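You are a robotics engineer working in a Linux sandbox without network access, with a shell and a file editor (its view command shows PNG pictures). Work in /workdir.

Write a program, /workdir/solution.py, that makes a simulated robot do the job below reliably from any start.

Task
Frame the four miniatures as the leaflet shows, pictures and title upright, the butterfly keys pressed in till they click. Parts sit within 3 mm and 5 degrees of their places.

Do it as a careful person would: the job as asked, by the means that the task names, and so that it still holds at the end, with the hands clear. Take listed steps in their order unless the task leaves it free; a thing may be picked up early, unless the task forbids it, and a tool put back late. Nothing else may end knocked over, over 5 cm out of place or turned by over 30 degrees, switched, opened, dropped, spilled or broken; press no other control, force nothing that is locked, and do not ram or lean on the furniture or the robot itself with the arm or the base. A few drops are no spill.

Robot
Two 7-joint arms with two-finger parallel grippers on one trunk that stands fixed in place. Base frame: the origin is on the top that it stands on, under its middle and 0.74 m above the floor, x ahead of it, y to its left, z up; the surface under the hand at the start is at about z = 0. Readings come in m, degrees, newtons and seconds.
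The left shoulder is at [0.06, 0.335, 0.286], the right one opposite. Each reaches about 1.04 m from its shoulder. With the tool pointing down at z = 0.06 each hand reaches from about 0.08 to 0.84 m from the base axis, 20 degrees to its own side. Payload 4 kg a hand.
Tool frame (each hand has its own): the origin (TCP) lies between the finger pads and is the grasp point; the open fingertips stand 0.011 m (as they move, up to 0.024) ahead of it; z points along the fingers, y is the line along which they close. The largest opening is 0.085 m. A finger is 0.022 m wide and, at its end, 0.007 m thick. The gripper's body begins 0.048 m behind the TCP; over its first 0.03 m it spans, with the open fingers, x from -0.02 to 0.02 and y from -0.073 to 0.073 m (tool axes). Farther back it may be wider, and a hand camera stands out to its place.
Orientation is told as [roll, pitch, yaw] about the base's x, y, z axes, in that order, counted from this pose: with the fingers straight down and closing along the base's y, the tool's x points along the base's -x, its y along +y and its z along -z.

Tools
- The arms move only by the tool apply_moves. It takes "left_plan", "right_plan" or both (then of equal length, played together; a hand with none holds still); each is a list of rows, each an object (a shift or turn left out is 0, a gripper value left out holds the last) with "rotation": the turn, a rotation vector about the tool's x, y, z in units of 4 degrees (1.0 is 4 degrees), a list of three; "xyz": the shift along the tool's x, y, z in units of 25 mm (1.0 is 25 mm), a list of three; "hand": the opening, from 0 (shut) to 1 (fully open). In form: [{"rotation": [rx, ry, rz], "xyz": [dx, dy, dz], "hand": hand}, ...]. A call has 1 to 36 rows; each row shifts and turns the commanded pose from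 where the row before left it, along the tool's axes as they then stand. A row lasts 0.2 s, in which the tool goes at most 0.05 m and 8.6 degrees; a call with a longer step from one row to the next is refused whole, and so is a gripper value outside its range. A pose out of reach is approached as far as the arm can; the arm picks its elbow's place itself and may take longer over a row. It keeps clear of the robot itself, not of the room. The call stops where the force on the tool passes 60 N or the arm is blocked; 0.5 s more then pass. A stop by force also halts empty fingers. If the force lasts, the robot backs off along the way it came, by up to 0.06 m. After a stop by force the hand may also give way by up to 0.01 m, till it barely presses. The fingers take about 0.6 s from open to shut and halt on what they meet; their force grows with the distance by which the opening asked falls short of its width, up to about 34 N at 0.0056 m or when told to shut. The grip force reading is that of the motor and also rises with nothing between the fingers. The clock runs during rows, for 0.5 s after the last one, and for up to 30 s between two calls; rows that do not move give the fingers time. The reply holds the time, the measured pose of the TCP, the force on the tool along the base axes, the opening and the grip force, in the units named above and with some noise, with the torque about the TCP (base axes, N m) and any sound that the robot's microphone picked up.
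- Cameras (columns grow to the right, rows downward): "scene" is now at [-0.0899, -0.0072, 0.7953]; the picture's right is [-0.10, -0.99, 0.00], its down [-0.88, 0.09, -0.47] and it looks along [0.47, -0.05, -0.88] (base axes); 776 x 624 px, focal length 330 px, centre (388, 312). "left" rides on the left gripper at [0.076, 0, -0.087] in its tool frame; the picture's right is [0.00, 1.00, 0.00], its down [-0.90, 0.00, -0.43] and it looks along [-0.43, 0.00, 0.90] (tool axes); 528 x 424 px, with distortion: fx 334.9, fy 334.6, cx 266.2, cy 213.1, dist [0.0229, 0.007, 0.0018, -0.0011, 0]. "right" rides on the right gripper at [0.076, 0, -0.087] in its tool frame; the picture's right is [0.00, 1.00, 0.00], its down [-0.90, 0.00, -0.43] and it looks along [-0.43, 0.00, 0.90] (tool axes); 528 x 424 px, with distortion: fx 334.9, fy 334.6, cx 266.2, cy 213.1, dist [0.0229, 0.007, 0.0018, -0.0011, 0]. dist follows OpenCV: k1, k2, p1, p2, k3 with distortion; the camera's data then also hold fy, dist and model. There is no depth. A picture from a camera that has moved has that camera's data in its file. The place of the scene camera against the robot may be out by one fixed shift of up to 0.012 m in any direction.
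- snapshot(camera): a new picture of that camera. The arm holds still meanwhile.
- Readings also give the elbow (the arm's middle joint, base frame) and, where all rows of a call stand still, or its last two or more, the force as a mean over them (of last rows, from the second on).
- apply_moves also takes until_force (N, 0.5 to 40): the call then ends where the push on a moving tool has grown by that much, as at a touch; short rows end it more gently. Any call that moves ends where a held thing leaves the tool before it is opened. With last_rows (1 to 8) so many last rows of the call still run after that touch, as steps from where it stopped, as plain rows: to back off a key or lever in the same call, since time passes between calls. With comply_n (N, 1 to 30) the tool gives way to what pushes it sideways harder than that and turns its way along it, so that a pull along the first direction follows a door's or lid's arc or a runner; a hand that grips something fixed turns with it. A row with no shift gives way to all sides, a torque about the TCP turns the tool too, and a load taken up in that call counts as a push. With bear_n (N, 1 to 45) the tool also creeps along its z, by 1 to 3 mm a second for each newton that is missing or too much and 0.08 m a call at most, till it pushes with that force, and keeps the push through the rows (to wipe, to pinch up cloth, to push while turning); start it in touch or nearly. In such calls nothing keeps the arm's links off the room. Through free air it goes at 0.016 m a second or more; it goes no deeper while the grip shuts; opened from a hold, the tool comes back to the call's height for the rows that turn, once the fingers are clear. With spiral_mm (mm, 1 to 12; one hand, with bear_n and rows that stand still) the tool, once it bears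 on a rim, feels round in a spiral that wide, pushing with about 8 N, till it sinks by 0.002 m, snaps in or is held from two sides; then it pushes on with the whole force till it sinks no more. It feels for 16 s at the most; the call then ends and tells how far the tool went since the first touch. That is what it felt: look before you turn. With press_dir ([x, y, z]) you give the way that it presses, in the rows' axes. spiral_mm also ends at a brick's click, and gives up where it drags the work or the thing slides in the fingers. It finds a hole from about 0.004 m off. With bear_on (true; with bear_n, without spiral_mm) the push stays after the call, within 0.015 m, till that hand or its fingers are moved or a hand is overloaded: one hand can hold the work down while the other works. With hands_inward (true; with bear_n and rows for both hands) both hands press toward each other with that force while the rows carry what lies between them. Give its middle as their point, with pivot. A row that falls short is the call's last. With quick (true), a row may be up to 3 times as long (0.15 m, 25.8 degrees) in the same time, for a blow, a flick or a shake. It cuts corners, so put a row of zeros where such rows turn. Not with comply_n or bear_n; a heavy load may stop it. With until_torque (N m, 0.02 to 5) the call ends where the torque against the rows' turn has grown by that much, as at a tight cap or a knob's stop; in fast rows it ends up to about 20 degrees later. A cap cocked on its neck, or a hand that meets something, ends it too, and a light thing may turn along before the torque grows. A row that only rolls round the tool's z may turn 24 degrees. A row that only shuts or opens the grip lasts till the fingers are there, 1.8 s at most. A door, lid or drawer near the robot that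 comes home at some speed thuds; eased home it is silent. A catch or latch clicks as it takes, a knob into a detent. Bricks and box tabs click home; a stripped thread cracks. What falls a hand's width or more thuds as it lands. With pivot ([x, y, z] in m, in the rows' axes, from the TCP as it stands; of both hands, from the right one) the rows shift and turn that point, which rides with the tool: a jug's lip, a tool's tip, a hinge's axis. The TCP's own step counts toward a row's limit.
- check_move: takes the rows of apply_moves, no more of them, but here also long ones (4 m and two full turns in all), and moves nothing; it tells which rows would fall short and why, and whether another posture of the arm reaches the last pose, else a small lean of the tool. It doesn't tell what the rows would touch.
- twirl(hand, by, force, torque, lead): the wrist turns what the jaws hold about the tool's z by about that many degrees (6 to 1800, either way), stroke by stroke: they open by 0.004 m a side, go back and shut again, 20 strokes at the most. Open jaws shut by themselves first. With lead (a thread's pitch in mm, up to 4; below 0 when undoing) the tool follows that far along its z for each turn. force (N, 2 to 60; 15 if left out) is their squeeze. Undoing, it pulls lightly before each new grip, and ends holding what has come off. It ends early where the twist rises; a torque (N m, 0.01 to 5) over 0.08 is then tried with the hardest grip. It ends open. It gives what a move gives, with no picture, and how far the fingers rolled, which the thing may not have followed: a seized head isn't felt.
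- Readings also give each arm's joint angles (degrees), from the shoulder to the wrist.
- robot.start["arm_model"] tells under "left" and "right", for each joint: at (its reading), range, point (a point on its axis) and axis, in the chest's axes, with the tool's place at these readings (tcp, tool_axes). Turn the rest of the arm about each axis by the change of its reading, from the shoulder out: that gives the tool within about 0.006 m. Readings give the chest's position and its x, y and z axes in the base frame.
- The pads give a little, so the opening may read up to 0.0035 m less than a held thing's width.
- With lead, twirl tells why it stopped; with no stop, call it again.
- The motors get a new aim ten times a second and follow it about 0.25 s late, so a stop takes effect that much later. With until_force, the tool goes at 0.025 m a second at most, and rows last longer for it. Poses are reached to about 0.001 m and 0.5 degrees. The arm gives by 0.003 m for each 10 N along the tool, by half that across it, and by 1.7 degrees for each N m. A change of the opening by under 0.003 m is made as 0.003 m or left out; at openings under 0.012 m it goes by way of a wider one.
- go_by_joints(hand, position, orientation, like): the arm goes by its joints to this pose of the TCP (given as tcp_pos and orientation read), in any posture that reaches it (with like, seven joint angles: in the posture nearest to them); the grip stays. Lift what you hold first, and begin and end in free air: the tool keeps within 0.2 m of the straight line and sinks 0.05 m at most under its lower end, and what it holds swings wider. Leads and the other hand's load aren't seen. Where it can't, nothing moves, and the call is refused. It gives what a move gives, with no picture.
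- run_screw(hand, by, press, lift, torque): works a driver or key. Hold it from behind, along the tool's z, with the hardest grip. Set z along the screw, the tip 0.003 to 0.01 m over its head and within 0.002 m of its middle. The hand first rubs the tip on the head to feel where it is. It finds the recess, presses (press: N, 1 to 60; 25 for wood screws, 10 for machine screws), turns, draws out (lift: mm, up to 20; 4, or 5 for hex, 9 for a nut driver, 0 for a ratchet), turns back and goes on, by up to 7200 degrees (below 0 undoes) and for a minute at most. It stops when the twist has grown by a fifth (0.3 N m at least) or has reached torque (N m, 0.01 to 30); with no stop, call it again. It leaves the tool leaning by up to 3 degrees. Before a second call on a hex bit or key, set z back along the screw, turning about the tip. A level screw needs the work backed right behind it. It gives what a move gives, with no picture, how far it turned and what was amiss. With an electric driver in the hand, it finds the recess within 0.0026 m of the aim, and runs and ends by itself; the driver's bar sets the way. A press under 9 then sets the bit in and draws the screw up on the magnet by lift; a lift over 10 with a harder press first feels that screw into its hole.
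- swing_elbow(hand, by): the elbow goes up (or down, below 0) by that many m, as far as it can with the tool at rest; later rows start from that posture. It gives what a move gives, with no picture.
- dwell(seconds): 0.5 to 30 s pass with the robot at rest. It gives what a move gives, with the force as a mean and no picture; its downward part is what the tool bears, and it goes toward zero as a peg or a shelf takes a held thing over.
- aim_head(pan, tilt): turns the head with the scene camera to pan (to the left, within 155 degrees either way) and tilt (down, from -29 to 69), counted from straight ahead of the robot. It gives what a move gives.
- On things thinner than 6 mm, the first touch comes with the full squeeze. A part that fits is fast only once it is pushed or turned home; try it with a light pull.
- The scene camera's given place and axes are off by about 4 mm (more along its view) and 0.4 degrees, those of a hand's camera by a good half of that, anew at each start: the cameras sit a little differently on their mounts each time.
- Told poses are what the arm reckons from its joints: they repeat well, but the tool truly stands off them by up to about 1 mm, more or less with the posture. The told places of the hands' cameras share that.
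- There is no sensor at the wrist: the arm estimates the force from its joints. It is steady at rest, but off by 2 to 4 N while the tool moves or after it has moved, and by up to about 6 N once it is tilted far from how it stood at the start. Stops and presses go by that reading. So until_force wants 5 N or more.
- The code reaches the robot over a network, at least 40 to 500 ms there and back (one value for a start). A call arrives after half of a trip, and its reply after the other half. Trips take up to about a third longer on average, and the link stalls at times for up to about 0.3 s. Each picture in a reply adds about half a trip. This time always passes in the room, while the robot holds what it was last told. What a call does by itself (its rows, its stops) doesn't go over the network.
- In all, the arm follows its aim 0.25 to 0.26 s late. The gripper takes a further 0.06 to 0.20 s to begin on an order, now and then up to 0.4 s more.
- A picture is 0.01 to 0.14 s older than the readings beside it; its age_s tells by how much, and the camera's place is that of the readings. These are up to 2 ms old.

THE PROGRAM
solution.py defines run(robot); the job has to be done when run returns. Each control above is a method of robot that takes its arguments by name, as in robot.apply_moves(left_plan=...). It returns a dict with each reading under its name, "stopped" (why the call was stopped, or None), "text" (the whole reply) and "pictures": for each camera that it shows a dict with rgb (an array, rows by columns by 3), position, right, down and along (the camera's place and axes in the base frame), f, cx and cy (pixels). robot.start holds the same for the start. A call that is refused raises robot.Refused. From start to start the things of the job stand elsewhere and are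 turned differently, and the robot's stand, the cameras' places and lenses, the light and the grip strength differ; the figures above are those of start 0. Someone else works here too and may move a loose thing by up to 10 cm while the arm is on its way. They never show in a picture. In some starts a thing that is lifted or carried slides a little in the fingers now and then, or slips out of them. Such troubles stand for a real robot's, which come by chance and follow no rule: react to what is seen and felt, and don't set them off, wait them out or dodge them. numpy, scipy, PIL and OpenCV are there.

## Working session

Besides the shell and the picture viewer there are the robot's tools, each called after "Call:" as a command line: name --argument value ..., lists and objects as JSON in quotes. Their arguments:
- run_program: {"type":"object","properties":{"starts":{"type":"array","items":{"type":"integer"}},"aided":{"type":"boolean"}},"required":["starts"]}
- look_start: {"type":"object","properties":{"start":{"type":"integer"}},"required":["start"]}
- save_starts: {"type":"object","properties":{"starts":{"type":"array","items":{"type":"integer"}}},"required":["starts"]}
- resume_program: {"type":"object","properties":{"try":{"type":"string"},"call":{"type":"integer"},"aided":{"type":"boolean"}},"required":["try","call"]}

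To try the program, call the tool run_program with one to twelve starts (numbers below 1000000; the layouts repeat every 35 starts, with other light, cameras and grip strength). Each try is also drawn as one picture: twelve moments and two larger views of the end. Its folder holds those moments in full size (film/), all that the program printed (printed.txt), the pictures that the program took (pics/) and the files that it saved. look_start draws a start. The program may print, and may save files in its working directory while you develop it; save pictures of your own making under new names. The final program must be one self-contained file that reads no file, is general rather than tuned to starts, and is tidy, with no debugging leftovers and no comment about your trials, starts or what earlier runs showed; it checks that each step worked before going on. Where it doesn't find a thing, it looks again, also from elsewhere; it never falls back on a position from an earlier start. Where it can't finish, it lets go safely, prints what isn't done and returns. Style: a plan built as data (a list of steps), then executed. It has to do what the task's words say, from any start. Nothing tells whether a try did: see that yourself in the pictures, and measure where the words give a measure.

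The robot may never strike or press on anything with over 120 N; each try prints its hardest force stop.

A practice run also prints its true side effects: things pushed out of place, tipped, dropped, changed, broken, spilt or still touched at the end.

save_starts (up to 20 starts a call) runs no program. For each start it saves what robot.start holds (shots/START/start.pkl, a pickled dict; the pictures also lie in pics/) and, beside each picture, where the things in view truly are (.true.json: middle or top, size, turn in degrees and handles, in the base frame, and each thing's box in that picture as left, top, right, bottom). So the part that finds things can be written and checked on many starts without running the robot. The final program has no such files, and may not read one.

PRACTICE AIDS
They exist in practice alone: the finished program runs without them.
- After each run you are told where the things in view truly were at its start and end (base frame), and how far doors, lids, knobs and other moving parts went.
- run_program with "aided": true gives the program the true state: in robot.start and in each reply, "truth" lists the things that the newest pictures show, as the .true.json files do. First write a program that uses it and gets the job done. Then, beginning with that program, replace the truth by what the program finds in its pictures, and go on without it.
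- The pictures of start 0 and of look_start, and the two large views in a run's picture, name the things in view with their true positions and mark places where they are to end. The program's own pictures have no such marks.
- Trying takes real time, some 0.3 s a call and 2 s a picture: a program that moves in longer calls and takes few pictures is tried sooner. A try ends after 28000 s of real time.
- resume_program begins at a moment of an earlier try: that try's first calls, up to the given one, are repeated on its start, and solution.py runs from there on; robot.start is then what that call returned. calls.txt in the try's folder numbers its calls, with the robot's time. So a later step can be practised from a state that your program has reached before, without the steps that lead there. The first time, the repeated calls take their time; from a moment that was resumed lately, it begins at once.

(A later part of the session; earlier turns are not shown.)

```bash
cd /workdir; cat parts/h_job.py
```

```text
# ---------------------------------------------------------------- the job

@dataclass(eq=False)
class Place:
    """One part's place in the finished frame."""
    name: str
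    kind: Kind
    seat: np.ndarray    # in the board's frame
    pinned: bool = False


class Job:
    def __init__(self, robot):
        self.robot, self.arms = robot, Arms(robot)
        self.board = {}             # its pose as each hand's camera measures it
        self.scene_shift = pose()   # corrects the scene camera's told place
        self.loose = []             # the parts that lie about
        self.filled = []            # the places that have their part
        self.clicked = []
        self.failed = []            # tool poses at which a grip went wrong
        self.clue = None            # where a part was last expected in vain

    # ---- the bench

    def scene_view(self):
        picture = self.robot.snapshot(camera='scene')['pictures']['scene']
        return View(picture, self.scene_shift @ told_pose(picture))

    @staticmethod
    def find_leaflet(view, board):
        return sweep(view, LEAFLET_FOOT, 'paper', board[:2, 3] + (240, 0), (90, 150), 3, range(-110, -69, 2), count=1)[0][1]

    def find_frame(self):
        """Finds the frame and the leaflet roughly, and parks the arms."""
        arms, view = self.arms, self.scene_view()
        score, board = sweep(view, BOARD, 'black', (350, 0), (150, 400), 4, range(-135, -45, 5), count=1)[0]
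        board = raised(refine([view], BOARD, board, rings=()).pose, BOARD.height)
        leaflet = self.find_leaflet(view, board)
        for hand in HANDS:
            arms.room = Room(board, leaflet, arms.joints)
            arms.use(hand)
            arms.park()
        arms.room = Room(board, leaflet)
        if score < 1.0:
            raise Trouble('the frame back does not show well')

    def calibrate(self, hand):
        """Finds how the hand's camera really sits, and the board's pose, from two opposite views of the pegs."""
        arms, rough = self.arms, self.arms.room.board
        arms.use(hand)
        pairs = [[rough @ pose(yaw=yaw + turn) @ pose(-25, 0, 175, pitch=tilt) @ DOWN for turn in (0, 180)]
                 for tilt in (0, 10) for yaw in (0, 90, 180, 270)]

        def effort(pair):
            (first, a), (second, b) = (arms.room.posture(hand, [T], arms.balls) for T in pair)
            if a is None or b is None:
                return math.inf
            return (first + second + (abs(a - arms.joints[hand]).max() + abs(a - b).max()) / 100
                    + 20 * sum(np.allclose(T, F) for T in pair for F in self.failed))

        views, tools = [], []
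        for T in min(pairs, key=effort):
            self.failed.append(T)
            arms.travel(T)
            views.append(arms.look())
            tools.append(arms.tool)
        arms.camera[hand], self.board[hand] = solve_camera(views, tools, rough)
        self.failed.clear()
        if len(self.board) == 1:
            self.scene_shift = pose(*(self.board[hand][:2, 3] - rough[:2, 3]))
            arms.room = Room(self.board[hand], self.scene_shift @ arms.room.leaflet)

    def survey(self):
        """Adds the loose parts that the scene camera sees with both arms out of the way."""
        self.arms.park()
        view, board = self.scene_view(), self.arms.room.board
        leaflet = self.find_leaflet(view, board)
        self.arms.room = Room(board, leaflet)
        view.hide(carry(raised(board, -BOARD.height), JIG_BASE.corners), 1)
        view.hide(carry(leaflet, [(x, y, z) for x in (-210, 210) for y, z in ((-12, 0), (130, 265))]), 1)
        for kind, step, turn, least in ([(MOULDINGS, 3, 4, 0.68)] + [(kind, 3, 10, 0.82) for kind in MINIATURES.values()]
                                        + [(TITLE, 2, 8, 0.7), (KEYS, 2, 30, 0.9)]):
            count = sum(place.kind is kind and place not in self.filled for place in PLACES)
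            for score, T in sweep(view, kind.shape, kind.colour, (370, board[1, 3]), (340, 500), step,
                                  range(0, kind.period, turn), count=count) if count else ():
                if score > least:
                    view.hide(carry(T, kind.shape.corners), 1)
                    if not any(part.kind is kind and math.dist(part.pose[:2, 3], T[:2, 3]) < 15 for part in self.loose):
                        self.loose.append(Part(kind, refine([view], kind.shape, T, (4, 4, 0.05, 0.02, 0.02, 15), ()).pose))

    def remember(self, view, kind, sighting):
        """Puts a part that a hand's camera has seen on the list, in place of older notes of it."""
        self.loose = [part for part in self.loose
                      if part.kind is not kind or math.dist(part.pose[:2, 3], sighting.pose[:2, 3]) > 20]
        part = Part(kind, sighting.pose)
        if sighting.seen > 0.75:
            part.pose, part.pinned = upright(view, kind, part.pose), kind is MOULDINGS and has_pins(view, part.pose)
        self.loose.append(part)
        return part

    def inspect(self, kind, centre):
        """Renews the list of loose parts from a hand's picture; returns those of this kind that show well."""
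        view, jig = self.arms.look(), raised(self.arms.room.board, -BOARD.height)
        for part in self.loose:
            if math.dist(part.pose[:2, 3], centre) < part.kind.shape.radius + 80 and not part.askew:
                sighting = refine([view], part.kind.shape, part.pose, rings=(3,))
                if sighting.support > 0.6 and sighting.seen > 0.4:
                    part.pose = sighting.pose
        found = [s for s in spot(view, kind, centre, 125) if JIG_BASE.depth([carry(inv(jig), s.pose[:3, 3])])[0] < 0]
        parts = [self.remember(view, kind, sighting) for sighting in found]
        return [part for part, sighting in zip(parts, found) if sighting.seen > 0.75]

    def scan(self, kind, centre):
        """Looks round a point for parts of this kind in any pose, also on the frame."""
        views = self.arms.survey_from((*centre, 10), 110 + kind.shape.radius / 2)
        seats = [(self.board[self.arms.hand] @ place.seat)[:3, 3] for place in self.filled if place.kind is kind]
        for sighting in spot_askew(views, kind, centre, 100):
            T = sighting.pose
            if all(math.dist(T[:3, 3], seat) > 10 for seat in seats):
                if T[2, 3] < 2.5 and lean_of(T) < 150 / kind.shape.radius:
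                    sighting.pose = pose(*T[:2, 3], yaw=yaw_of(T))
                self.remember(views[0], kind, sighting)

    def searches(self, kind):
        """Looks ever wider for a missing part, and yields after each look."""
        self.survey()
        yield True
        middle = self.arms.room.board[1, 3]
        points = [(x, middle + y) for x in (140, 320, 500) for y in (0, 180, -180, 360, -360, 520, -520)]
        if self.clue is not None:
            points = [self.clue] + sorted(points, key=lambda point: math.dist(point, self.clue))
        for point in points:
            with contextlib.suppress(Trouble):
                self.scan(kind, point)
            yield True

    def obstacles(self, but=None):
        board = self.arms.room.board
        jig = raised(board, -BOARD.height)
        return ([(JIG_BASE, jig), (JIG_RIM, jig), (BOARD, jig)]
                + [(place.kind.shape, board @ place.seat) for place in self.filled]
                + [(part.kind.shape, part.pose) for part in self.loose if part is not but])

    def free_spots(self, kind, near, but=None):
        """Poses, nearest first, in which a part can lie on the bench with room for the fingers."""
        middle, obstacles = self.arms.room.board[1, 3], self.obstacles(but)
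        outline = kind.shape.points[::max(1, len(kind.shape.points) // 24)]
        points = sorted(((x, middle + y) for x in range(170, 520, 45) for y in range(-400, 401, 40)),
                        key=lambda point: math.dist(point, near))
        for point, yaw in itertools.product(points, (0, 90, 180, 270)):
            T = pose(*point, yaw=yaw)
            rim = carry(T, outline)
            if (rim[:, 0].min() > 150 and rim[:, 0].max() < 530 and abs(rim[:, 1] - middle).max() < 440
                    and all(math.dist(point, P[:2, 3]) > prism.radius + kind.shape.radius + 30
                            or prism.depth(carry(inv(P), rim)).max() < -30 for prism, P in obstacles)):
                yield T

    # ---- taking a part

    def grasp_for(self, part, seat, but=None):
        options = grips(part, self.obstacles(but or part), self.failed)
        return choose_grasp(self.arms.room, part, options, seat, self.arms.joints, self.arms.hand)

    def plan_grasp(self, part, place):
        """A grasp that takes the part to its seat, or else to a stopover from which one does."""
        seat = self.arms.room.board @ place.seat
        grasp = None if part.askew else self.grasp_for(part, seat)
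        for spot_pose in () if grasp else itertools.islice(self.free_spots(part.kind, part.pose[:2, 3], part), 80):
            first = self.grasp_for(part, spot_pose)
            if first and self.grasp_for(Part(part.kind, spot_pose), seat, part):
                return replace(first, stopover=spot_pose @ pose(yaw=first.turn))
        if not grasp:
            self.loose.remove(part)
            raise Trouble(f'the {part.kind.name} is out of reach')
        return grasp

    def candidates(self, place):
        return [part for part in self.loose if part.kind is place.kind and part.pinned in (None, place.pinned)]

    def select(self, place):
        """The loose part that suits this place best, with an eye on the places still to fill."""
        parts = self.candidates(place)
        parts = [part for part in parts if part.askew] or [part for part in parts if part.pinned] or parts
        if len(parts) == 1:
            return parts[0]
        places = [place] + [p for p in PLACES if p is not place and p not in self.filled
                            and (p.kind, p.pinned) == (place.kind, place.pinned)]
        grasps = [[self.grasp_for(part, self.arms.room.board @ p.seat) for part in parts] for p in places[:len(parts)]]
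        return parts[linear_sum_assignment([[grasp.cost if grasp else 60 for grasp in row] for row in grasps])[1][0]]

    def approach(self, place):
        """Brings a hand over a part for this place and looks at it; returns the part and the grasp."""
        arms, kind, searches = self.arms, place.kind, self.searches(place.kind)
        for part in [part for part in self.loose if part.lost]:
            self.loose = [other_part for other_part in self.loose if other_part is not part]
            self.clue = part.pose[:2, 3]
            self.scan(part.kind, self.clue)
        part, clear = None, []
        for _ in range(30):
            while not self.candidates(place):
                if not next(searches, False):
                    raise Trouble(f'no {kind.name} is to be found')
            part = part or self.select(place)
            grasp = self.plan_grasp(part, place)
            look = part.pose @ grasp.tool @ pose(*kind.look)
            if (part in clear and grasp.hand == arms.hand and np.less(apart(arms.tool, look), (30, 25)).all()
                    and abs(grasp.joints - arms.joints[arms.hand]).max() < 60):
                return part, grasp
            arms.use(grasp.hand)
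            arms.open_wide()
            arms.travel(look, grasp.joints)
            if part.askew:
                return part, grasp
            self.loose.remove(part)
            expected, clear = part.pose[:2, 3], self.inspect(kind, part.pose[:2, 3])
            near = [p for p in self.candidates(place) if math.dist(p.pose[:2, 3], expected) < 130]
            part = min(near, key=lambda p: math.dist(p.pose[:2, 3], expected), default=None)
            if not clear:
                self.clue = expected
        raise Trouble(f'no {kind.name} could be made out from near')

    def pick(self, part, grasp):
        """Takes a last look at the part from just above it, grips it and lifts it."""
        arms, kind = self.arms, part.kind

        def over(height):
            return part.pose @ pose(z=height) @ grasp.tool

        arms.move(over(kind.shape.height + 14), opening=grasp.opening)
        sighting = refine([arms.look()], kind.shape, part.pose, (3, 3, 0.3, 1, 1, 3) if part.askew else LYING)
        if sighting.support < 0.45 or not np.less(apart(sighting.pose, part.pose), (4, 8)).all():
            part.lost = part.askew
            raise Trouble(f'the {kind.name} is no longer where it was')
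        part.pose, part.lost = sighting.pose, True
        self.failed.append(over(0))
        arms.feel(over(kind.shape.height + 4), over(0))
        if math.dist(arms.tool[:3, 3], over(0)[:3, 3]) > 2:
            raise Trouble(f'the fingers met something beside the {kind.name}')
        arms.set_fingers(0)
        if not -3.5 < arms.opening - kind.width < 2:
            arms.set_fingers(grasp.opening)
            raise Trouble(f'the fingers did not close on the {kind.name}')
        self.failed.pop()
        self.loose.remove(part)
        error = inv(over(0)) @ arms.tool
        arms.load = (kind, grasp.tool @ pose(error[0, 3], 0, error[2, 3], pitch=turn_between(pose(), error)[1]))
        arms.heard, self.clue = '', None
        arms.rise()

    def let_go(self):
        arms = self.arms
        kind, arms.load = arms.load[0], None
        arms.set_fingers(kind.width + 5)
        arms.move(raised(arms.aim, 12), raised(arms.aim, 35), stride=12)

    def lay_down(self, spots):
        """Lays the held part on the bench, in the first of these poses that the hand can reach."""
        arms, (kind, held) = self.arms, self.arms.load
        for T in spots:
            above = raised(T @ held, SAFE_HEIGHT + 6)
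            joints = arms.room.posture(arms.hand, [above, T @ held], arms.balls)[1]
            if joints is not None:
                arms.travel(above, joints)
                arms.move(raised(T @ held, 30))
                arms.feel(raised(T @ held, -8), force=6)
                self.loose.append(Part(kind, T, lost=abs(arms.tool[2, 3] - (T @ held)[2, 3]) > 5))
                return self.let_go()
        raise Trouble(f'there is no room to lay the {kind.name} down')

    # ---- putting it in

    def landmarks(self, place):
        """What is measured to find a place, as a shape in the frame of its seat."""
        if place.kind is KEYS:
            return RECESS
        if place.kind is TITLE:
            marks = [(MOULDING_TOP, BOTTOM.seat)] + [(pin, BOTTOM.seat @ T) for pin, T in PINS]
        else:
            sides = [p.seat for p in self.filled if p.kind is MOULDINGS]
            marks = [(PEG, T) for T in PEGS if all(math.dist(T[:2, 3], side[:2, 3]) > 55 for side in sides)]
        return Group((shape, inv(place.seat) @ T) for shape, T in marks)

    def measure(self, place):
        """Measures the held part and its seat in one picture; returns the seat."""
        arms, (kind, held) = self.arms, self.arms.load
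        view = arms.look()
        part = held_pose(view, kind, arms.tool @ inv(held), arms.tool)
        if part.support < 0.45 or apart(part.pose, arms.tool @ inv(held))[1] > 12:
            raise Trouble(f'the {kind.name} is not square in the fingers')
        arms.load = (kind, inv(part.pose) @ arms.tool)
        view.hide(carry(part.pose, kind.shape.corners))
        sigma = (3, 3, 0.05, 0.02, 0.02, 0.1) if kind is KEYS else (3, 3, 0.3, 0.1, 0.1, 1)
        seat = refine([view], self.landmarks(place), self.board[arms.hand] @ place.seat, sigma, (2, 4))
        if seat.support < 0.4:
            raise Trouble(f'the place of the {place.name} cannot be made out')
        return seat.pose

    def insert(self, seat):
        """Lowers the held part into its seat, feeling round if it catches; tells whether it went in."""
        arms, (kind, held) = self.arms, self.arms.load

        def standing():
            return carry(inv(seat) @ arms.tool @ inv(held), (0, 0, 0))[2] - kind.stop

        aside = pose(y=-2.5) if kind is MOULDINGS else pose()
        arms.move(raised(seat @ aside @ held, min(kind.hover[2], kind.entry + 20)))
        arms.feel(raised(seat @ aside @ held, kind.entry + 4), raised(seat @ held, kind.entry + 3),
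                  raised(seat @ held, kind.stop or -6))
        if 1.7 < standing() < kind.entry + 3:
            arms.bear(15, spiral_mm=4)
        if kind is TITLE and standing() < 3.5:
            arms.feel(raised(arms.aim, -10), force=15)
        return standing() < 3.5

    def sits(self, view, place, seat, slack):
        """Whether the picture shows the place's part lying at `seat`."""
        kind = place.kind
        found = refine([view], kind.shape, seat, (3, 3, 0.3, 0.2, 0.2, 3))
        distance, angle = apart(found.pose, seat)
        return (found.support > 0.55 and found.seen > 0.3 and distance < slack and angle < 4.5
                and colour_share(view, kind.shape, kind.colour, found.pose) > 0.3)

    def fit(self, place):
        """Takes a part to its place in the frame and sees that it sits there."""
        arms, kind = self.arms, place.kind
        for _ in range(4):
            part, grasp = self.approach(place)
            self.pick(part, grasp)
            if grasp.stopover is None:
                break
            self.lay_down([grasp.stopover])
        else:
            raise Trouble(f'the {kind.name} cannot be gripped so that it reaches its place')
        turn = pose(yaw=grasp.turn)
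        seat = self.board[arms.hand] @ place.seat @ turn
        hover = hover_pose(kind, seat, grasp.tool)
        joints = arms.room.posture(arms.hand, [hover, seat @ grasp.tool], hand_balls(grasp.opening))[1]
        for _ in range(2):
            arms.travel(hover, joints)
            seat = self.measure(place) @ turn
            if self.insert(seat):
                break
        else:
            raise Trouble(f'the {kind.name} does not go in')
        self.let_go()
        self.loose.append(Part(kind, seat, lost=True))
        arms.move(seat @ grasp.tool @ pose(*kind.look), opening=FULL_OPENING)
        view = arms.look()
        if not self.sits(view, place, raised(seat, kind is KEYS), 2.6):
            raise Trouble(f'the {kind.name} does not sit in its place')
        self.loose.pop()
        self.filled.append(place)

    def press(self, place):
        """Presses a key in with the shut fingers, harder and harder, till it clicks."""
        arms = self.arms
        if 'snap' not in arms.heard:
            tops = {hand: self.board[hand] @ raised(place.seat, KEY.height + fingertip(0)) for hand in HANDS}
            pushes = [(hand, tops[hand] @ pose(yaw=spin) @ DOWN) for hand in HANDS for spin in (90, 270, 0, 180)]
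            hand, (above, T), joints = arms.easiest([(hand, [raised(T, 22), T], 0) for hand, T in pushes], hand_balls(0))
            arms.use(hand)
            arms.set_fingers(0)
            arms.travel(above, joints)
            for force in (22, 38):
                if 'snap' not in arms.heard:
                    arms.feel(raised(T, -32), force=force)
            if 'snap' not in arms.heard:
                arms.bear(45)
            arms.move(above)
        if 'snap' not in arms.heard:
            raise Trouble('the key does not click')

    def review(self):
        """Looks over the finished frame."""
        arms = self.arms
        views = arms.survey_from(arms.room.board[:3, 3] + (0, 0, 15), 190)
        frame = Group((MOULDING_TOP, place.seat) for place in PLACES if place.kind is MOULDINGS)
        board = refine(views, frame, self.board[arms.hand], (3, 3, 1, 0.2, 0.2, 1)).pose
        amiss = [place.name for place in PLACES if not any(self.sits(view, place, board @ place.seat, 3) for view in views)]
        if amiss:
            raise Trouble('not seen in place: ' + ', '.join(amiss))

    # ---- carrying out the plan

    def free_hand(self):
        """Gets the working hand empty and into free air after something went wrong."""
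        arms = self.arms
        if arms.fallen:
            self.loose.append(arms.fallen)
            arms.fallen = None
        if arms.load:
            self.lay_down(self.free_spots(arms.load[0], arms.tool[:2, 3]))
        if arms.hand:
            arms.rise()

    def attempt(self, step):
        """Carries out a step, trying again after trouble; tells whether it got done."""
        for _ in range(step.tries):
            try:
                self.free_hand()
                step.action(self, *step.arguments)
                return True
            except (Trouble, self.robot.Refused) as trouble:
                print(f'{step.title}: {trouble}')
        return False

    def stand_clear(self):
        self.free_hand()
        self.arms.park()


@dataclass(frozen=True)
class Step:
    title: str
    action: object
    arguments: tuple = ()
    tries: int = 3


BOTTOM = Place('pinned moulding', MOULDINGS, pose(0, -96), pinned=True)
PICTURES = [Place(MINIATURES[colour].name, MINIATURES[colour], pose(x, y))
            for colour, x, y in (('green', -36, 36), ('yellow', 36, 36), ('red', -36, -36), ('blue', 36, -36))]
SIDES = [Place(f'{name} moulding', MOULDINGS, pose(yaw=turn) @ BOTTOM.seat)
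         for name, turn in (('right', 90), ('top', 180), ('left', 270))]
CORNERS = [Place(f'{name} key', KEYS, pose(yaw=turn) @ pose(96.2, 96.2, 12.5, yaw=-45))
           for name, turn in (('top right', 0), ('top left', 90), ('bottom left', 180), ('bottom right', 270))]
NAMEPLATE = Place('title plate', TITLE, raised(BOTTOM.seat, MOULDING.height))
PLACES = PICTURES + [BOTTOM] + SIDES + CORNERS + [NAMEPLATE]


def fitting(place):
    return Step(f'fit the {place.name}', Job.fit, (place,), tries=8)


PLAN = [
    Step('find the frame', Job.find_frame),
    *(Step(f'set up the {hand} camera', Job.calibrate, (hand,)) for hand in HANDS),
    Step('find the parts', Job.survey),
    *(fitting(place) for place in PICTURES + [BOTTOM] + SIDES),
    *(step for place in CORNERS for step in (fitting(place), Step(f'press the {place.name}', Job.press, (place,)))),
    fitting(NAMEPLATE),
    Step('look over the frame', Job.review, tries=2),
]


def run(robot):
    job = Job(robot)
    left = list(itertools.dropwhile(job.attempt, PLAN))
    job.attempt(Step('stand clear', Job.stand_clear))
    print('Not done: ' + '; '.join(step.title for step in left) if left else 'The miniatures are framed.')
```

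```bash
cd /workdir; cat dev/hooks.py dev/util.py dev/show.sh dev/build.py dev/ed.py; ls runs; nproc; free -g
```

```text
# ======== development hooks (not part of the final program)
import pickle as _pickle, time as _time, traceback as _tb, builtins as _bi, sys as _sys
_LOG=[]; _TXT=[]
def _vec(T): return np.round(np.r_[T[:3,3],Rotation.from_matrix(T[:3,:3]).as_euler('xyz',degrees=True)],2).tolist()
def _log(*a): _TXT.append(' '.join(str(x) for x in a))
def print(*a): _log('>>',*a); _bi.print(*a)
class _Rec:
    def __init__(s,robot): s._r=robot; s.start=robot.start; s.Refused=robot.Refused; s.n=0; s.keep('start',{},robot.start)
    def keep(s,name,kw,r):
        r=dict(r); r['pictures']={k:{a:b for a,b in p.items() if a!='rgb'} for k,p in (r.get('pictures') or {}).items()}; _LOG.append((s.n,name,kw,r))
    def __getattr__(s,name):
        def call(**kw):
            s.n+=1; t=_time.time()
            try: r=getattr(s._r,name)(**kw)
            except s._r.Refused as e:
                _LOG.append((s.n,name,kw,str(e))); _log(s.n,name,'REFUSED',e); raise
            s.keep(name,kw,r)
            h=kw.get('hand') or ('left' if 'left_plan' in kw else 'right')
            if 'time_s' in r and name!='snapshot':
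                extra={k:v for k,v in r.items() if not k.startswith(('left','right','chest','head','time','text','pictures','truth','stopped'))}
                opt={k:v for k,v in kw.items() if k in('until_force','bear_n','spiral_mm')}
                _log(s.n,name[:5],h[0],opt or '','t',r['time_s'],np.round(np.array(r[h+'_tcp_pos'])*1000,1).tolist(),r[h+'_orientation'],'F',r[h+'_wrist_force'],'w',round(r[h+'_grip_width']*1000,1),r[h+'_finger_force'],np.round(r[h+'_joint angles']).astype(int).tolist(),(r['stopped'] or '').replace('the force on the tool changed by as much as was asked; the commanded pose now lies on the row\'s line, as far along as the tool got','touch'),extra or '')
            else: _log(s.n,name,kw.get('camera',''))
            return r
        return call
_refine=refine
_vinit=View.__init__
def _vi(s,*a,**k): _vinit(s,*a,**k); s.n=_LOG[-1][0]
View.__init__=_vi
_NAMES={id(v):k for k,v in list(globals().items()) if isinstance(v,(Prism,Round))}
def _spec(s):
    return _NAMES.get(id(s)) or ([(_spec(m),T) for m,T in s.members] if isinstance(s,Group) else ('round',s.rings))
_SEEN=[]
def refine(views,shape,guess,*a,**k):
    view=views[-1]; s=_refine(views,shape,guess,*a,**k); _SEEN.append(dict(n=view.n,cam=view.pose,free=np.packbits(view.free),shape=_spec(shape),guess=guess,args=a,kw=k,pose=s.pose,support=s.support,seen=s.seen,who=_sys._getframe(1).f_code.co_name,ns=[v.n for v in views],cams=[v.pose for v in views]))
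    _log('     fit',_SEEN[-1]['who'],_NAMES.get(id(shape),'group'),_vec(s.pose),'d',_vec(inv(guess)@s.pose),'sup %.2f seen %.2f'%(s.support,s.seen)); return s
_run=run
def run(robot):
    t=_time.time(); rec=_Rec(robot)
    try: _run(rec)
    except Exception: print('CRASH',_tb.format_exc())
    finally:
        last=[r for _,_,_,r in _LOG if isinstance(r,dict) and 'time_s' in r][-1]
        _bi.print('calls',rec.n,'sim',last['time_s'],'real',round(_time.time()-t))
        open('log.txt','w').write('\n'.join(_TXT)+'\n'); _pickle.dump(_LOG,open('log.pkl','wb')); _pickle.dump(_SEEN,open('fits.pkl','wb'))
import sys,json,pickle,glob,os,time
sys.path.insert(0,'/workdir/dev')
import numpy as np,cv2
np.set_printoptions(precision=2,suppress=True,linewidth=200)
import src as S
from src import *
def loadpic(f):
    p=json.load(open(f[:-4]+'.json')); p['rgb']=cv2.imread(f)[...,::-1].copy(); return p
def vec(T):
    return np.r_[T[:3,3],Rotation.from_matrix(T[:3,:3]).as_euler('xyz',degrees=True)]
def truth(s):
    T={}
    for f in glob.glob(f'/workdir/shots/{s}/pics/*.true.json'):
        for t in json.load(open(f))['things']: T[(t['name'],tuple(t['centre']))]=t
    return list(T.values())
def tpose(t):
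    return pose(t['centre'][0]*1000,t['centre'][1]*1000,t['foot_top_z'][0]*1000,yaw=t['yaw']+(45 if 'key' in t['name'] else 0))
def overlay(view,items,scale=2,crop=None):
    im=cv2.resize(view.image[...,::-1].astype(np.uint8),None,fx=scale,fy=scale,interpolation=cv2.INTER_CUBIC)
    m=cv2.resize(view.free,None,fx=scale,fy=scale,interpolation=cv2.INTER_NEAREST)
    cs,_=cv2.findContours(m,cv2.RETR_LIST,cv2.CHAIN_APPROX_SIMPLE); cv2.drawContours(im,cs,-1,(255,0,255),1)
    for shape,T,col in items:
        P,_,w=shape.edges(carry(inv(T),view.pose[:3,3]))
        for p in (view.project(carry(T,P))+.5)*scale-.5: cv2.circle(im,(int(round(p[0])),int(round(p[1]))),1 if scale>1 else 0,col,-1)
    if crop is not None:
        (x,y),r=crop; x=int(x*scale);y=int(y*scale); r=int(r*scale)
        im=cv2.copyMakeBorder(im,r,r,r,r,0)[max(y,0):max(y,0)+2*r,max(x,0):max(x,0)+2*r]
    return im
def montage(ims,cols,f='/tmp/m.png'):
    h=max(i.shape[0] for i in ims); w=max(i.shape[1] for i in ims)
    W=np.zeros((h*((len(ims)+cols-1)//cols),w*cols,3),np.uint8)
    for i,im in enumerate(ims): W[h*(i//cols):h*(i//cols)+im.shape[0],w*(i%cols):w*(i%cols)+im.shape[1]]=im
    cv2.imwrite(f,W)
def mkshape(spec):
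    if isinstance(spec,str): return getattr(S,spec)
    if isinstance(spec,tuple): return Round(*spec[1])
    return Group((mkshape(m),T) for m,T in spec)
class Run:
    """A try's folder: its calls, pictures (by hook call number) and fits."""
    def __init__(s,name):
        s.dir='/workdir/runs/'+name; s.log=pickle.load(open(s.dir+'/log.pkl','rb')); s.fits=pickle.load(open(s.dir+'/fits.pkl','rb'))
        snaps=[(n,kw['camera']) for n,name,kw,r in s.log if name=='snapshot']
        files=sorted(f for f in glob.glob(s.dir+'/pics/*.png') if not os.path.basename(f).startswith('000'))
        files.sort(key=lambda f:int(os.path.basename(f).split('_')[0]))
        s.file=dict(zip([n for n,c in snaps][::-1],files[::-1]))
    def view(s,fit):
        v=View(loadpic(s.file[fit['n']]),fit['cam']); v.free=np.unpackbits(fit['free'])[:v.free.size].reshape(v.free.shape).copy(); return v
    def reading(s,n):
        return [r for m,name,kw,r in s.log if m<=n and isinstance(r,dict) and 'left_tcp_pos' in r][-1]
    def tool(s,n):
        h=[kw['camera'] for m,name,kw,r in s.log if m==n][0]; r=s.reading(n)
        return pose(*(1000*np.array(r[h+'_tcp_pos'])),*r[h+'_orientation'])@DOWN
def crops(R,items,r=70,scale=3,cols=4,f='/tmp/m.png'):
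    """items: (call n, base point or None)"""
    ims=[]
    for n,pt in items:
        fs=[q for q in R.fits if n in q['ns']]
        v=View(loadpic(R.file[n]),fs[0]['cams'][fs[0]['ns'].index(n)] if fs else told_pose(loadpic(R.file[n])))
        c=v.project(np.array([pt],float))[0] if pt is not None else (264,212)
        im=overlay(v,[],scale,(c,r)).copy(); cv2.putText(im,str(n),(4,18),0,0.6,(255,255,255),2); ims.append(im)
    if f: montage(ims,cols,f)
    return ims
def truths(R,n,name):
    r=[r for m,nm,kw,r in R.log if m==n][0]
    return [(t['centre'],t['yaw'],t['tilt'],t['foot_top_z']) for t in r.get('truth',[]) if name in t['name']]
#!/bin/bash
# show.sh run from to : compact log between hook calls
awk -v a=$2 -v b=$3 '{ if ($1 ~ /^[0-9]+$/) n=$1+0; if (n>=a && n<=b) print }' /workdir/runs/$1/log.txt | grep -v "sup 0\.[0-${4:-4}]" | sed -e 's/ \[[-0-9]*, [-0-9]*, [-0-9]*, [-0-9]*, [-0-9]*, [-0-9]*, [-0-9]*\]//' -e "s/'until_force': /uf/" -e 's/stopped in row [0-9]* ([a-z]* hand): //' -e 's/, /,/g' -e 's/   */ /g' -e 's/-0\.0,/0,/g' -e 's/\b0\.0,/0,/g' | cut -c1-170
import glob,sys
src=''.join(open(f).read() for f in sorted(glob.glob('/workdir/parts/*.py'))).rstrip()+'\n'
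open('/workdir/dev/src.py','w').write(src)
if len(sys.argv)>1:
    if sys.argv[1]=='dev': src+='\n\n'+''.join(open('/workdir/dev/'+f).read() for f in ['hooks.py']+sys.argv[2:])
    open('/workdir/solution.py','w').write(src)
print(src.count('\n'),'lines')
def sub(f,*pairs):
    f='/workdir/'+f; s=open(f).read()
    for a,b in zip(pairs[::2],pairs[1::2]):
        assert s.count(a)==1,(f,s.count(a),a); s=s.replace(a,b)
    open(f,'w').write(s)
def cut(f,a,b,new):
    f='/workdir/'+f; s=open(f).read(); assert s.count(a)==1,(f,a,s.count(a)); i=s.index(a); j=s.index(b,i+1) if b else len(s)
    open(f,'w').write(s[:i]+new+s[j:])
002_start1
003_start0
004_start0
005_start0
006_start13
007_start0
008_start0
008_start1
008_start4
009_start0
010_start1
010_start2
010_start3
010_start4
010_start5
010_start6
010_start7
010_start8
2
               total        used        free      shared  buff/cache   available
Mem:               3           0           3           0           0           3
Swap:              0           0           0
```

```bash
cd /workdir; cat runs/010_start6/printed.txt | head -40; dev/show.sh 010_start6 280 345 5
```

```text
fit the top right key: the butterfly key does not sit in its place
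fit the title plate: the fingers did not close on the title plate
fit the title plate: the fingers met something beside the title plate
fit the title plate: the fingers met something beside the title plate
fit the title plate: the fingers met something beside the title plate
fit the title plate: the title plate is no longer where it was
fit the title plate: no title plate is to be found
fit the title plate: the fingers met something beside the title plate
fit the title plate: the fingers met something beside the title plate
Not done: fit the title plate; look over the frame
calls 750 sim 1388.7 real 2018
280 apply r t 547.6 [595.8,-401.4,137.9] [-0.2,9.9,180.0] F [2.4,0,0.2] w 85.3 0.1 
281 snapshot right
 fit spot_askew PLATE [613.96,-374.81,-1.22,-2.92,0.95,144.32] d [0.25,-0.28,-1.22,-2.92,0.95,0.32] sup 0.99 seen 1.00
 fit spot_askew PLATE [616.88,-373.71,6.83,-10.15,3.2,144.71] d [-1.86,-3.01,7.87,-7.24,2.23,0.51] sup 0.82 seen 1.00
 fit spot_askew PLATE [614.01,-374.79,-1.06,-3.04,1.21,144.37] d [2.07,2.25,-13.06,-3.04,1.21,0.37] sup 0.99 seen 1.00
 fit spot_askew PLATE [616.88,-373.71,6.83,-10.16,3.21,144.71] d [-1.88,-2.97,7.71,-7.12,1.98,0.45] sup 0.82 seen 1.00
 fit spot_askew PLATE [617.17,-367.42,26.88,-20.75,3.3,144.8] d [0.68,-2.93,1.88,-20.75,3.3,0.8] sup 0.79 seen 1.00
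 fit spot_askew PLATE [615.08,-372.06,7.91,-10.82,0.21,144.19] d [0.13,11.4,-15.99,9.99,-2.67,-1.67] sup 0.80 seen 1.00
 fit spot_askew PLATE [615.85,-371.2,12.11,-13.19,3.75,144.89] d [-1.43,3.93,-24.89,-13.19,3.75,0.89] sup 0.84 seen 1.00
 fit spot_askew PLATE [616.78,-373.63,6.79,-10.22,3.81,144.8] d [-1.81,2.65,-4.98,2.98,0.08,-0.07] sup 0.82 seen 1.00
282 go_by r t 551.6 [601.5,-386.6,111.6] [-10.2,3.1,144.6] F [0.3,-0.7,0.2] w 85.3 0.1 
283 apply r t 552.8 [609.6,-379.7,55.8] [-10.2,3.2,144.7] F [0.9,-1.7,-0.6] w 30.9 0.0 
284 snapshot right
285 apply r {uf8.0} t 555.6 [613.3,-379.0,32.4] [-10.4,3.6,143.6] F [1.0,-1.3,-0.9] w 30.9 0.0 
286 apply r t 557.9 [612.8,-379.0,32.9] [-10.5,3.7,143.6] F [2.8,-1.5,1.6] w 0.0 29.6 
287 apply r t 559.4 [612.6,-378.4,32.1] [-10.5,3.7,143.6] F [0.6,-0.8,-1.1] w 30.9 0.1 
>> fit the title plate: the fingers did not close on the title plate
288 apply r t 560.9 [612.7,-378.1,89.6] [-10.5,3.7,143.6] F [0.6,-1.1,-1.3] w 30.9 0.1 
289 apply r t 562.4 [612.7,-378.3,89.2] [-10.5,3.7,143.6] F [0.9,-0.5,-1.3] w 85.3 0.1 
290 go_by r t 564.4 [594.4,-350.7,137.4] [0.2,10.0,-179.7] F [1.0,-1.0,-1.8] w 85.3 0.1 
291 snapshot right
292 apply r t 565.8 [594.4,-400.2,137.4] [0,10.0,-179.8] F [1.1,0.4,-1.3] w 85.3 0.0 
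293 snapshot right
 fit spot_askew PLATE [616.39,-370.35,-1.18,-2.82,-0.1,143.84] d [-0.02,-0.58,-1.18,-2.82,-0.1,-0.16] sup 0.99 seen 1.00
 fit spot_askew PLATE [616.24,-370.91,0.6,5.22,1.8,144.09] d [-0.21,0.46,1.8,8.04,1.89,0.34] sup 0.90 seen 1.00
 fit spot_askew PLATE [616.42,-370.33,-1.13,-2.95,0.05,143.87] d [3.2,1.74,-13.13,-2.95,0.05,-0.13] sup 0.99 seen 1.00
 fit spot_askew PLATE [616.27,-370.88,0.6,4.87,1.84,144.09] d [-0.2,0.44,1.75,7.82,1.77,0.31] sup 0.90 seen 1.00
 fit spot_askew PLATE [622.32,-369.03,15.02,-15.18,0.99,144.09] d [1.03,-0.2,-9.98,-15.18,0.99,0.09] sup 0.83 seen 1.00
 fit spot_askew PLATE [618.86,-369.92,4.48,-8.5,-0.67,143.79] d [2.47,5.4,-9.41,6.69,-1.53,-0.72] sup 0.82 seen 1.00
 fit spot_askew PLATE [620.28,-369.36,9.28,-11.74,0.09,143.92] d [6.54,4.2,-27.72,-11.74,0.09,-0.08] sup 0.85 seen 1.00
 fit spot_askew PLATE [617.6,-369.57,2.71,-7.21,3.88,144.5] d [2.06,3.05,-6.08,4.55,3.59,1.34] sup 0.86 seen 1.00
294 go_by r t 576.0 [633.7,-371.4,107.3] [-5.1,8.3,-36.9] F [-0.1,-0.8,-0.8] w 85.3 0.1 
295 apply r t 577.6 [620.2,-369.0,50.7] [-5.2,8.4,-36.9] F [2.0,0.5,-0.6] w 31.3 0.1 
296 snapshot right
 fit pick PLATE [615.49,-370.59,0.32,5.07,1.36,144.28] d [0.81,0.15,-0.27,-0.15,-0.43,0.24] sup 0.82 seen 1.00
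297 apply r {uf8.0} t 580.6 [619.3,-371.3,27.2] [-5.2,8.4,-36.9] F [0.2,0.1,-0.6] w 31.3 0.0 
298 apply r t 582.1 [619.3,-371.2,27.3] [-5.2,8.5,-36.4] F [0.5,1.5,0.6] w 18.4 36.8 
299 apply r t 583.8 [619.5,-370.5,87.7] [-5.2,8.4,-36.4] F [1.1,-0.5,-1.2] w 18.4 37.0 
300 go_by r t 588.7 [567.6,-403.2,95.1] [1.4,-1.7,-109.6] F [1.2,1.5,0.2] w 18.4 36.7 
301 go_by r t 593.9 [480.1,-390.4,86.2] [0.2,9.7,-179.9] F [3.3,-1.7,-1.5] w 18.4 37.0 
302 apply r t 595.8 [481.0,-390.1,56.7] [0.2,9.7,-179.9] F [2.3,-0.7,-0.3] w 18.4 36.6 
303 apply r {uf6} t 598.9 [481.5,-390.8,27.3] [0.2,9.7,-179.9] F [1.6,0.1,-0.2] w 18.0 37.0 touch 
304 apply r t 600.3 [481.5,-390.8,27.3] [0.2,9.7,-179.9] F [1.6,0.2,0.2] w 22.8 0.1 
305 apply r t 601.6 [480.7,-390.0,62.8] [0.2,9.7,-179.9] F [0.3,-0.5,-1.9] w 22.8 0.0 
306 apply r t 602.7 [480.8,-390.3,85.3] [0.2,9.7,-179.9] F [1.5,-0.3,-2.7] w 22.8 0.0 
307 apply r t 604.4 [481.0,-390.6,85.3] [0.2,9.7,-179.9] F [1.6,-0.8,-3.2] w 85.3 0.0 
308 go_by r t 606.2 [485.1,-390.0,106.5] [0.2,0.2,179.8] F [-0.3,-1.9,-0.9] w 85.3 0.1 
309 snapshot right
 fit spot PLATE [506.64,-390.8,0,0,0,-0.36] d [-2.36,0.39,0,0,0,-0.36] sup 0.60 seen 1.00
310 go_by r t 610.0 [192.9,-697.0,370.8] [-0.1,0.1,109.7] F [4.2,0.2,-0.1] w 85.3 0.1 
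311 snapshot scene
312 go_by r t 614.3 [485.7,-389.6,106.4] [-0.1,0,180.0] F [2.2,-0.4,0.3] w 85.3 0.0 
313 snapshot right
314 go_by r t 616.5 [463.6,-365.7,138.2] [0.2,9.8,179.8] F [1.7,-1.1,-1.6] w 85.3 0.1 
315 snapshot right
316 apply r t 618.0 [464.3,-415.8,137.8] [0,9.7,179.8] F [1.0,1.3,-2.1] w 85.3 0.1 
317 snapshot right
 fit spot_askew PLATE [484.22,-390.35,-2.3,4.25,2.29,-0.53] d [0.22,0.84,-2.3,4.25,2.29,-0.53] sup 0.99 seen 1.00
 fit spot_askew PLATE [484.55,-390.55,-1.25,1.6,0.16,-0.21] d [0.29,-0.12,1.07,-2.66,-2.1,0.48] sup 0.96 seen 1.00
 fit spot_askew PLATE [484.26,-390.3,-2.11,4.44,1.98,-0.49] d [-3.74,-1.11,-14.11,4.44,1.98,-0.49] sup 0.99 seen 1.00
 fit spot_askew PLATE [484.55,-390.55,-1.24,1.62,0.15,-0.21] d [0.26,-0.18,0.89,-2.83,-1.8,0.42] sup 0.96 seen 1.00
 fit spot_askew PLATE [488.47,-386.61,14.17,17.95,-3.63,0.14] d [0.47,1.58,-10.83,17.95,-3.63,0.14] sup 0.83 seen 1.00
 fit spot_askew PLATE [484.61,-390.04,-0.89,4.97,-0.07,-0.25] d [-4.81,-7.81,-13.01,-13.04,3.27,-1.47] sup 0.93 seen 1.00
 fit spot_askew PLATE [484.68,-384.97,23.32,22.66,0.99,-0.35] d [-3.32,1.22,-13.68,22.66,0.99,-0.35] sup 0.79 seen 1.00
318 go_by r t 621.2 [485.0,-390.6,106.2] [-0.1,-0.1,179.8] F [0.4,-1.4,0.5] w 85.3 0.0 
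319 snapshot right
320 go_by r t 623.4 [477.5,-404.8,137.7] [0.1,9.9,179.8] F [0.6,-0.5,-2.0] w 85.3 0.1 
321 snapshot right
322 apply r t 624.8 [477.8,-455.4,137.6] [-0.1,9.8,179.8] F [-0.1,-0.5,-0.2] w 85.3 0.1 
323 snapshot right
 fit spot_askew PLATE [483.61,-390.78,-4.19,-2.66,3.79,0.17] d [-1.39,0.4,-4.19,-2.66,3.79,0.17] sup 0.99 seen 1.00
 fit spot_askew PLATE [484.52,-390.88,-1.44,-1.66,0.11,-0.12] d [0.72,-0.23,2.8,1.02,-3.67,-0.47] sup 0.95 seen 1.00
 fit spot_askew PLATE [483.68,-390.85,-3.97,-2.99,3.48,0.15] d [-5.32,0.34,-15.97,-2.99,3.48,0.15] sup 0.99 seen 1.00
 fit spot_askew PLATE [484.52,-390.88,-1.44,-1.68,0.1,-0.12] d [0.68,-0.17,2.57,1.33,-3.36,-0.45] sup 0.95 seen 1.00
 fit spot_askew PLATE [483.76,-390.93,-3.7,-3.38,3.12,0.12] d [-6.24,1.26,-28.7,-3.38,3.12,0.12] sup 0.99 seen 1.00
 fit spot_askew PLATE [484.52,-390.88,-1.44,-1.67,0.11,-0.12] d [0.63,-0.09,2.29,1.72,-2.99,-0.42] sup 0.95 seen 1.00
 fit spot_askew PLATE [489.25,-394.17,11.78,-18.71,-1.83,-0.27] d [-9.75,-1.98,-25.22,-18.71,-1.83,-0.27] sup 0.84 seen 1.00
 fit spot_askew PLATE [484.54,-390.94,-1.36,-1.94,0.02,-0.14] d [-5.15,7.2,-11.27,16.78,1.71,0.72] sup 0.95 seen 1.00
324 go_by r t 628.7 [466.1,-248.6,137.6] [0.1,9.9,-135.0] F [0.6,-1.6,-0.3] w 85.3 0.0 
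325 snapshot right
326 apply r t 630.1 [501.9,-283.9,137.7] [-0.2,10.0,-135.1] F [0.3,0,-0.6] w 85.3 0.0 
327 snapshot right
 fit spot_askew PLATE [442.3,-191.51,18.84,1.7,-7.16,-0.76] d [2.3,0.67,18.84,1.7,-7.16,-0.76] sup 0.73 seen 1.00
 fit spot_askew PLATE [436.54,-188.07,6.57,31.01,-1.95,-0.21] d [-7.29,3.02,-11.55,29.37,5.22,0.4] sup 0.72 seen 1.00
 fit spot_askew PLATE [593.0,-245.09,-14.21,7.28,-0.71,90.05] d [1.23,-3.96,-14.21,7.28,-0.71,2.05] sup 0.74 seen 1.00
 fit spot_askew PLATE [463.08,-169.53,-13.72,6.32,6.37,91.09] d [3.55,3.04,-13.72,6.32,6.37,3.09] sup 0.75 seen 1.00
 fit spot_askew PLATE [583.99,-230.61,8.14,16.28,-1.11,90.17] d [0.5,2.03,-3.86,16.28,-1.11,2.17] sup 0.75 seen 0.94
 fit spot_askew PLATE [579.93,-230.13,8.26,33.42,-0.89,90.02] d [0.5,3.93,-1.04,17.13,0.17,-0.2] sup 0.70 seen 0.98
 fit spot_askew PLATE [443.04,-191.87,20.26,0.3,-0.81,-0.15] d [0.04,-0.68,8.26,0.3,-0.81,-0.15] sup 0.79 seen 1.00
 fit spot_askew PLATE [438.02,-188.02,6.38,31.35,0.08,-0.02] d [-5.23,3.76,-13.82,31.06,0.9,0.13] sup 0.72 seen 1.00
 fit spot_askew PLATE [578.89,-238.08,16.1,-8.55,-1.72,90.38] d [-0.72,-4.91,-8.9,-8.55,-1.72,2.38] sup 0.75 seen 1.00
 fit spot_askew PLATE [574.0,-238.4,23.52,0.8,-0.48,89.9] d [-0.07,3.73,8.07,9.33,1.29,-0.28] sup 0.72 seen 1.00
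 fit spot_askew PLATE [430.59,-194.35,-6.2,-17.05,-3.7,-0.24] d [-16.41,-2.17,-31.2,-17.05,-3.7,-0.24] sup 0.76 seen 1.00
 fit spot_askew PLATE [430.58,-192.39,0.63,-5.8,0.48,0.02] d [0.42,-0.12,7.1,11.31,3.93,1.48] sup 0.60 seen 1.00
 fit spot_askew PLATE [567.19,-231.78,42.52,8.43,-10.11,92.52] d [1.37,0.86,5.52,8.43,-10.11,4.52] sup 0.80 seen 0.99
 fit spot_askew PLATE [443.47,-192.62,21.97,-4.0,-1.65,-0.24] d [-7.53,0.56,-15.03,-4.0,-1.65,-0.24] sup 0.72 seen 1.00
 fit spot_askew PLATE [442.68,-191.36,12.59,0.59,-3.52,-0.95] d [-1.06,1.91,-9.24,4.57,-1.82,-0.84] sup 0.60 seen 1.00
328 go_by r t 637.3 [295.0,-453.0,138.0] [-0.1,10.0,-90.1] F [1.3,-0.4,0.1] w 85.3 0.0 
329 snapshot right
330 apply r t 638.7 [345.4,-453.0,137.1] [-0.3,10.0,-90.2] F [-0.1,0,2.0] w 85.3 0.1 
331 snapshot right
332 go_by r t 642.6 [467.0,-588.6,137.8] [-0.1,10.0,-135.0] F [-0.2,-0.4,-0.2] w 85.3 0.0 
333 snapshot right
334 apply r t 644.0 [502.1,-623.9,137.2] [-0.3,10.0,-135.0] F [0.8,0,0.9] w 85.3 0.0 
335 snapshot right
336 go_by r t 648.3 [317.8,-284.0,137.6] [0,10.0,-45.1] F [0.9,-0.4,1.6] w 85.3 0.0 
337 snapshot right
338 apply r t 649.7 [353.5,-248.3,137.3] [-0.2,10.1,-45.2] F [0,-0.1,-0.5] w 85.3 0.1 
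339 snapshot right
 fit spot_askew PLATE [423.83,-190.76,-4.96,1.48,-0.12,-0.03] d [3.83,1.42,-4.96,1.48,-0.12,-0.03] sup 0.74 seen 1.00
 fit spot_askew PLATE [418.36,-195.63,9.51,-10.62,0.21,-0.01] d [-5.44,-4.5,14.6,-12.09,0.33,0.02] sup 0.68 seen 0.99
 fit spot_askew PLATE [326.33,-188.31,7.58,34.84,-0.21,0.0] d [-1.67,2.87,7.58,34.84,-0.21,0.0] sup 0.86 seen 1.00
 fit spot_askew PLATE [327.9,-188.36,5.24,31.14,-0.83,-0.13] d [1.56,-1.37,-1.9,-3.7,-0.59,0.25] sup 0.76 seen 1.00
 fit spot_askew PLATE [374.42,-191.32,-4.4,-1.55,-2.02,-0.43] d [0.42,0.86,-4.4,-1.55,-2.02,-0.43] sup 0.80 seen 1.00
 fit spot_askew PLATE [370.35,-195.76,9.45,-11.66,-0.04,0.02] d [-3.54,-4.84,13.86,-10.09,1.97,0.5] sup 0.71 seen 1.00
 fit spot_askew PLATE [428.48,-193.69,3.52,-5.95,-5.11,-1.18] d [9.48,0.49,-8.48,-5.95,-5.11,-1.18] sup 0.77 seen 1.00
 fit spot_askew PLATE [424.72,-195.65,9.74,-10.44,-1.96,-0.34] d [-3.15,-2.7,6.28,-4.4,3.04,1.17] sup 0.68 seen 0.98
 fit spot_askew PLATE [330.87,-195.25,7.43,-11.35,-1.3,-0.29] d [3.87,-1.06,-4.57,-11.35,-1.3,-0.29] sup 0.79 seen 1.00
 fit spot_askew PLATE [330.21,-195.85,9.42,-12.62,-0.71,-0.16] d [-0.61,-0.99,1.85,-1.27,0.55,0.24] sup 0.63 seen 1.00
 fit spot_askew PLATE [376.58,-195.5,8.77,-10.75,-3.76,-0.86] d [3.58,-1.32,-3.23,-10.75,-3.76,-0.86] sup 0.81 seen 1.00
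 fit spot_askew PLATE [377.42,-195.73,9.51,-11.33,0.04,0.02] d [0.9,-0.34,0.63,-0.5,3.57,1.58] sup 0.70 seen 1.00
 fit spot_askew PLATE [422.4,-195.68,10.03,-10.0,-6.7,-1.51] d [10.4,0.51,-14.97,-10.0,-6.7,-1.51] sup 0.75 seen 1.00
 fit spot_askew PLATE [422.6,-195.73,10.32,-10.48,-5.11,-0.83] d [0.23,-0.09,0.26,-0.4,1.45,0.94] sup 0.71 seen 0.98
 fit spot_askew PLATE [320.77,-196.29,27.41,0.43,-0.47,-0.08] d [-0.23,-0.1,2.41,0.43,-0.47,-0.08] sup 0.78 seen 1.00
 fit spot_askew PLATE [322.98,-195.85,9.45,-12.64,-0.36,-0.09] d [2.06,0.3,-17.98,-13.07,0.11,-0.02] sup 0.62 seen 1.00
 fit spot_askew PLATE [271.75,-196.67,28.67,-0.23,-1.69,-0.44] d [-3.25,-0.48,3.67,-0.23,-1.69,-0.44] sup 0.75 seen 0.85
 fit spot_askew PLATE [402.73,-198.24,35.96,-0.62,1.06,0.42] d [0.73,-0.06,-1.04,-0.62,1.06,0.42] sup 0.76 seen 1.00
 fit spot_askew PLATE [310.14,-193.28,31.41,25.79,-3.44,-0.73] d [1.14,4.91,-5.59,25.79,-3.44,-0.73] sup 0.74 seen 1.00
 fit spot_askew PLATE [367.76,-196.08,10.59,-12.23,-5.37,-1.21] d [11.76,2.1,-26.41,-12.23,-5.37,-1.21] sup 0.79 seen 1.00
 fit spot_askew PLATE [366.87,-195.83,9.58,-12.03,-0.76,-0.13] d [-0.98,0.42,-0.84,0.34,4.27,2.04] sup 0.73 seen 1.00
340 go_by r t 654.9 [445.6,-176.6,117.6] [-10.4,4.8,-2.5] F [0.1,-0.7,0.9] w 85.3 0.1 
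341 apply r t 656.5 [437.7,-182.6,66.2] [-9.7,4.1,-2.3] F [2.7,3.3,9.7] w 31.6 2.9 
342 snapshot right
343 apply r {uf8.0} t 658.1 [437.8,-183.1,66.6] [-9.6,4.2,-2.0] F [1.1,-1.1,3.6] w 30.9 0.0 touch 
>> fit the title plate: the fingers met something beside the title plate
344 apply r t 659.2 [437.4,-183.0,87.8] [-9.7,4.2,-2.1] F [0.9,1.4,-1.4] w 30.9 0.0 
345 apply r t 660.9 [437.4,-183.0,87.6] [-9.7,4.2,-2.1] F [1.0,1.5,-1.4] w 85.3 0.1 
```

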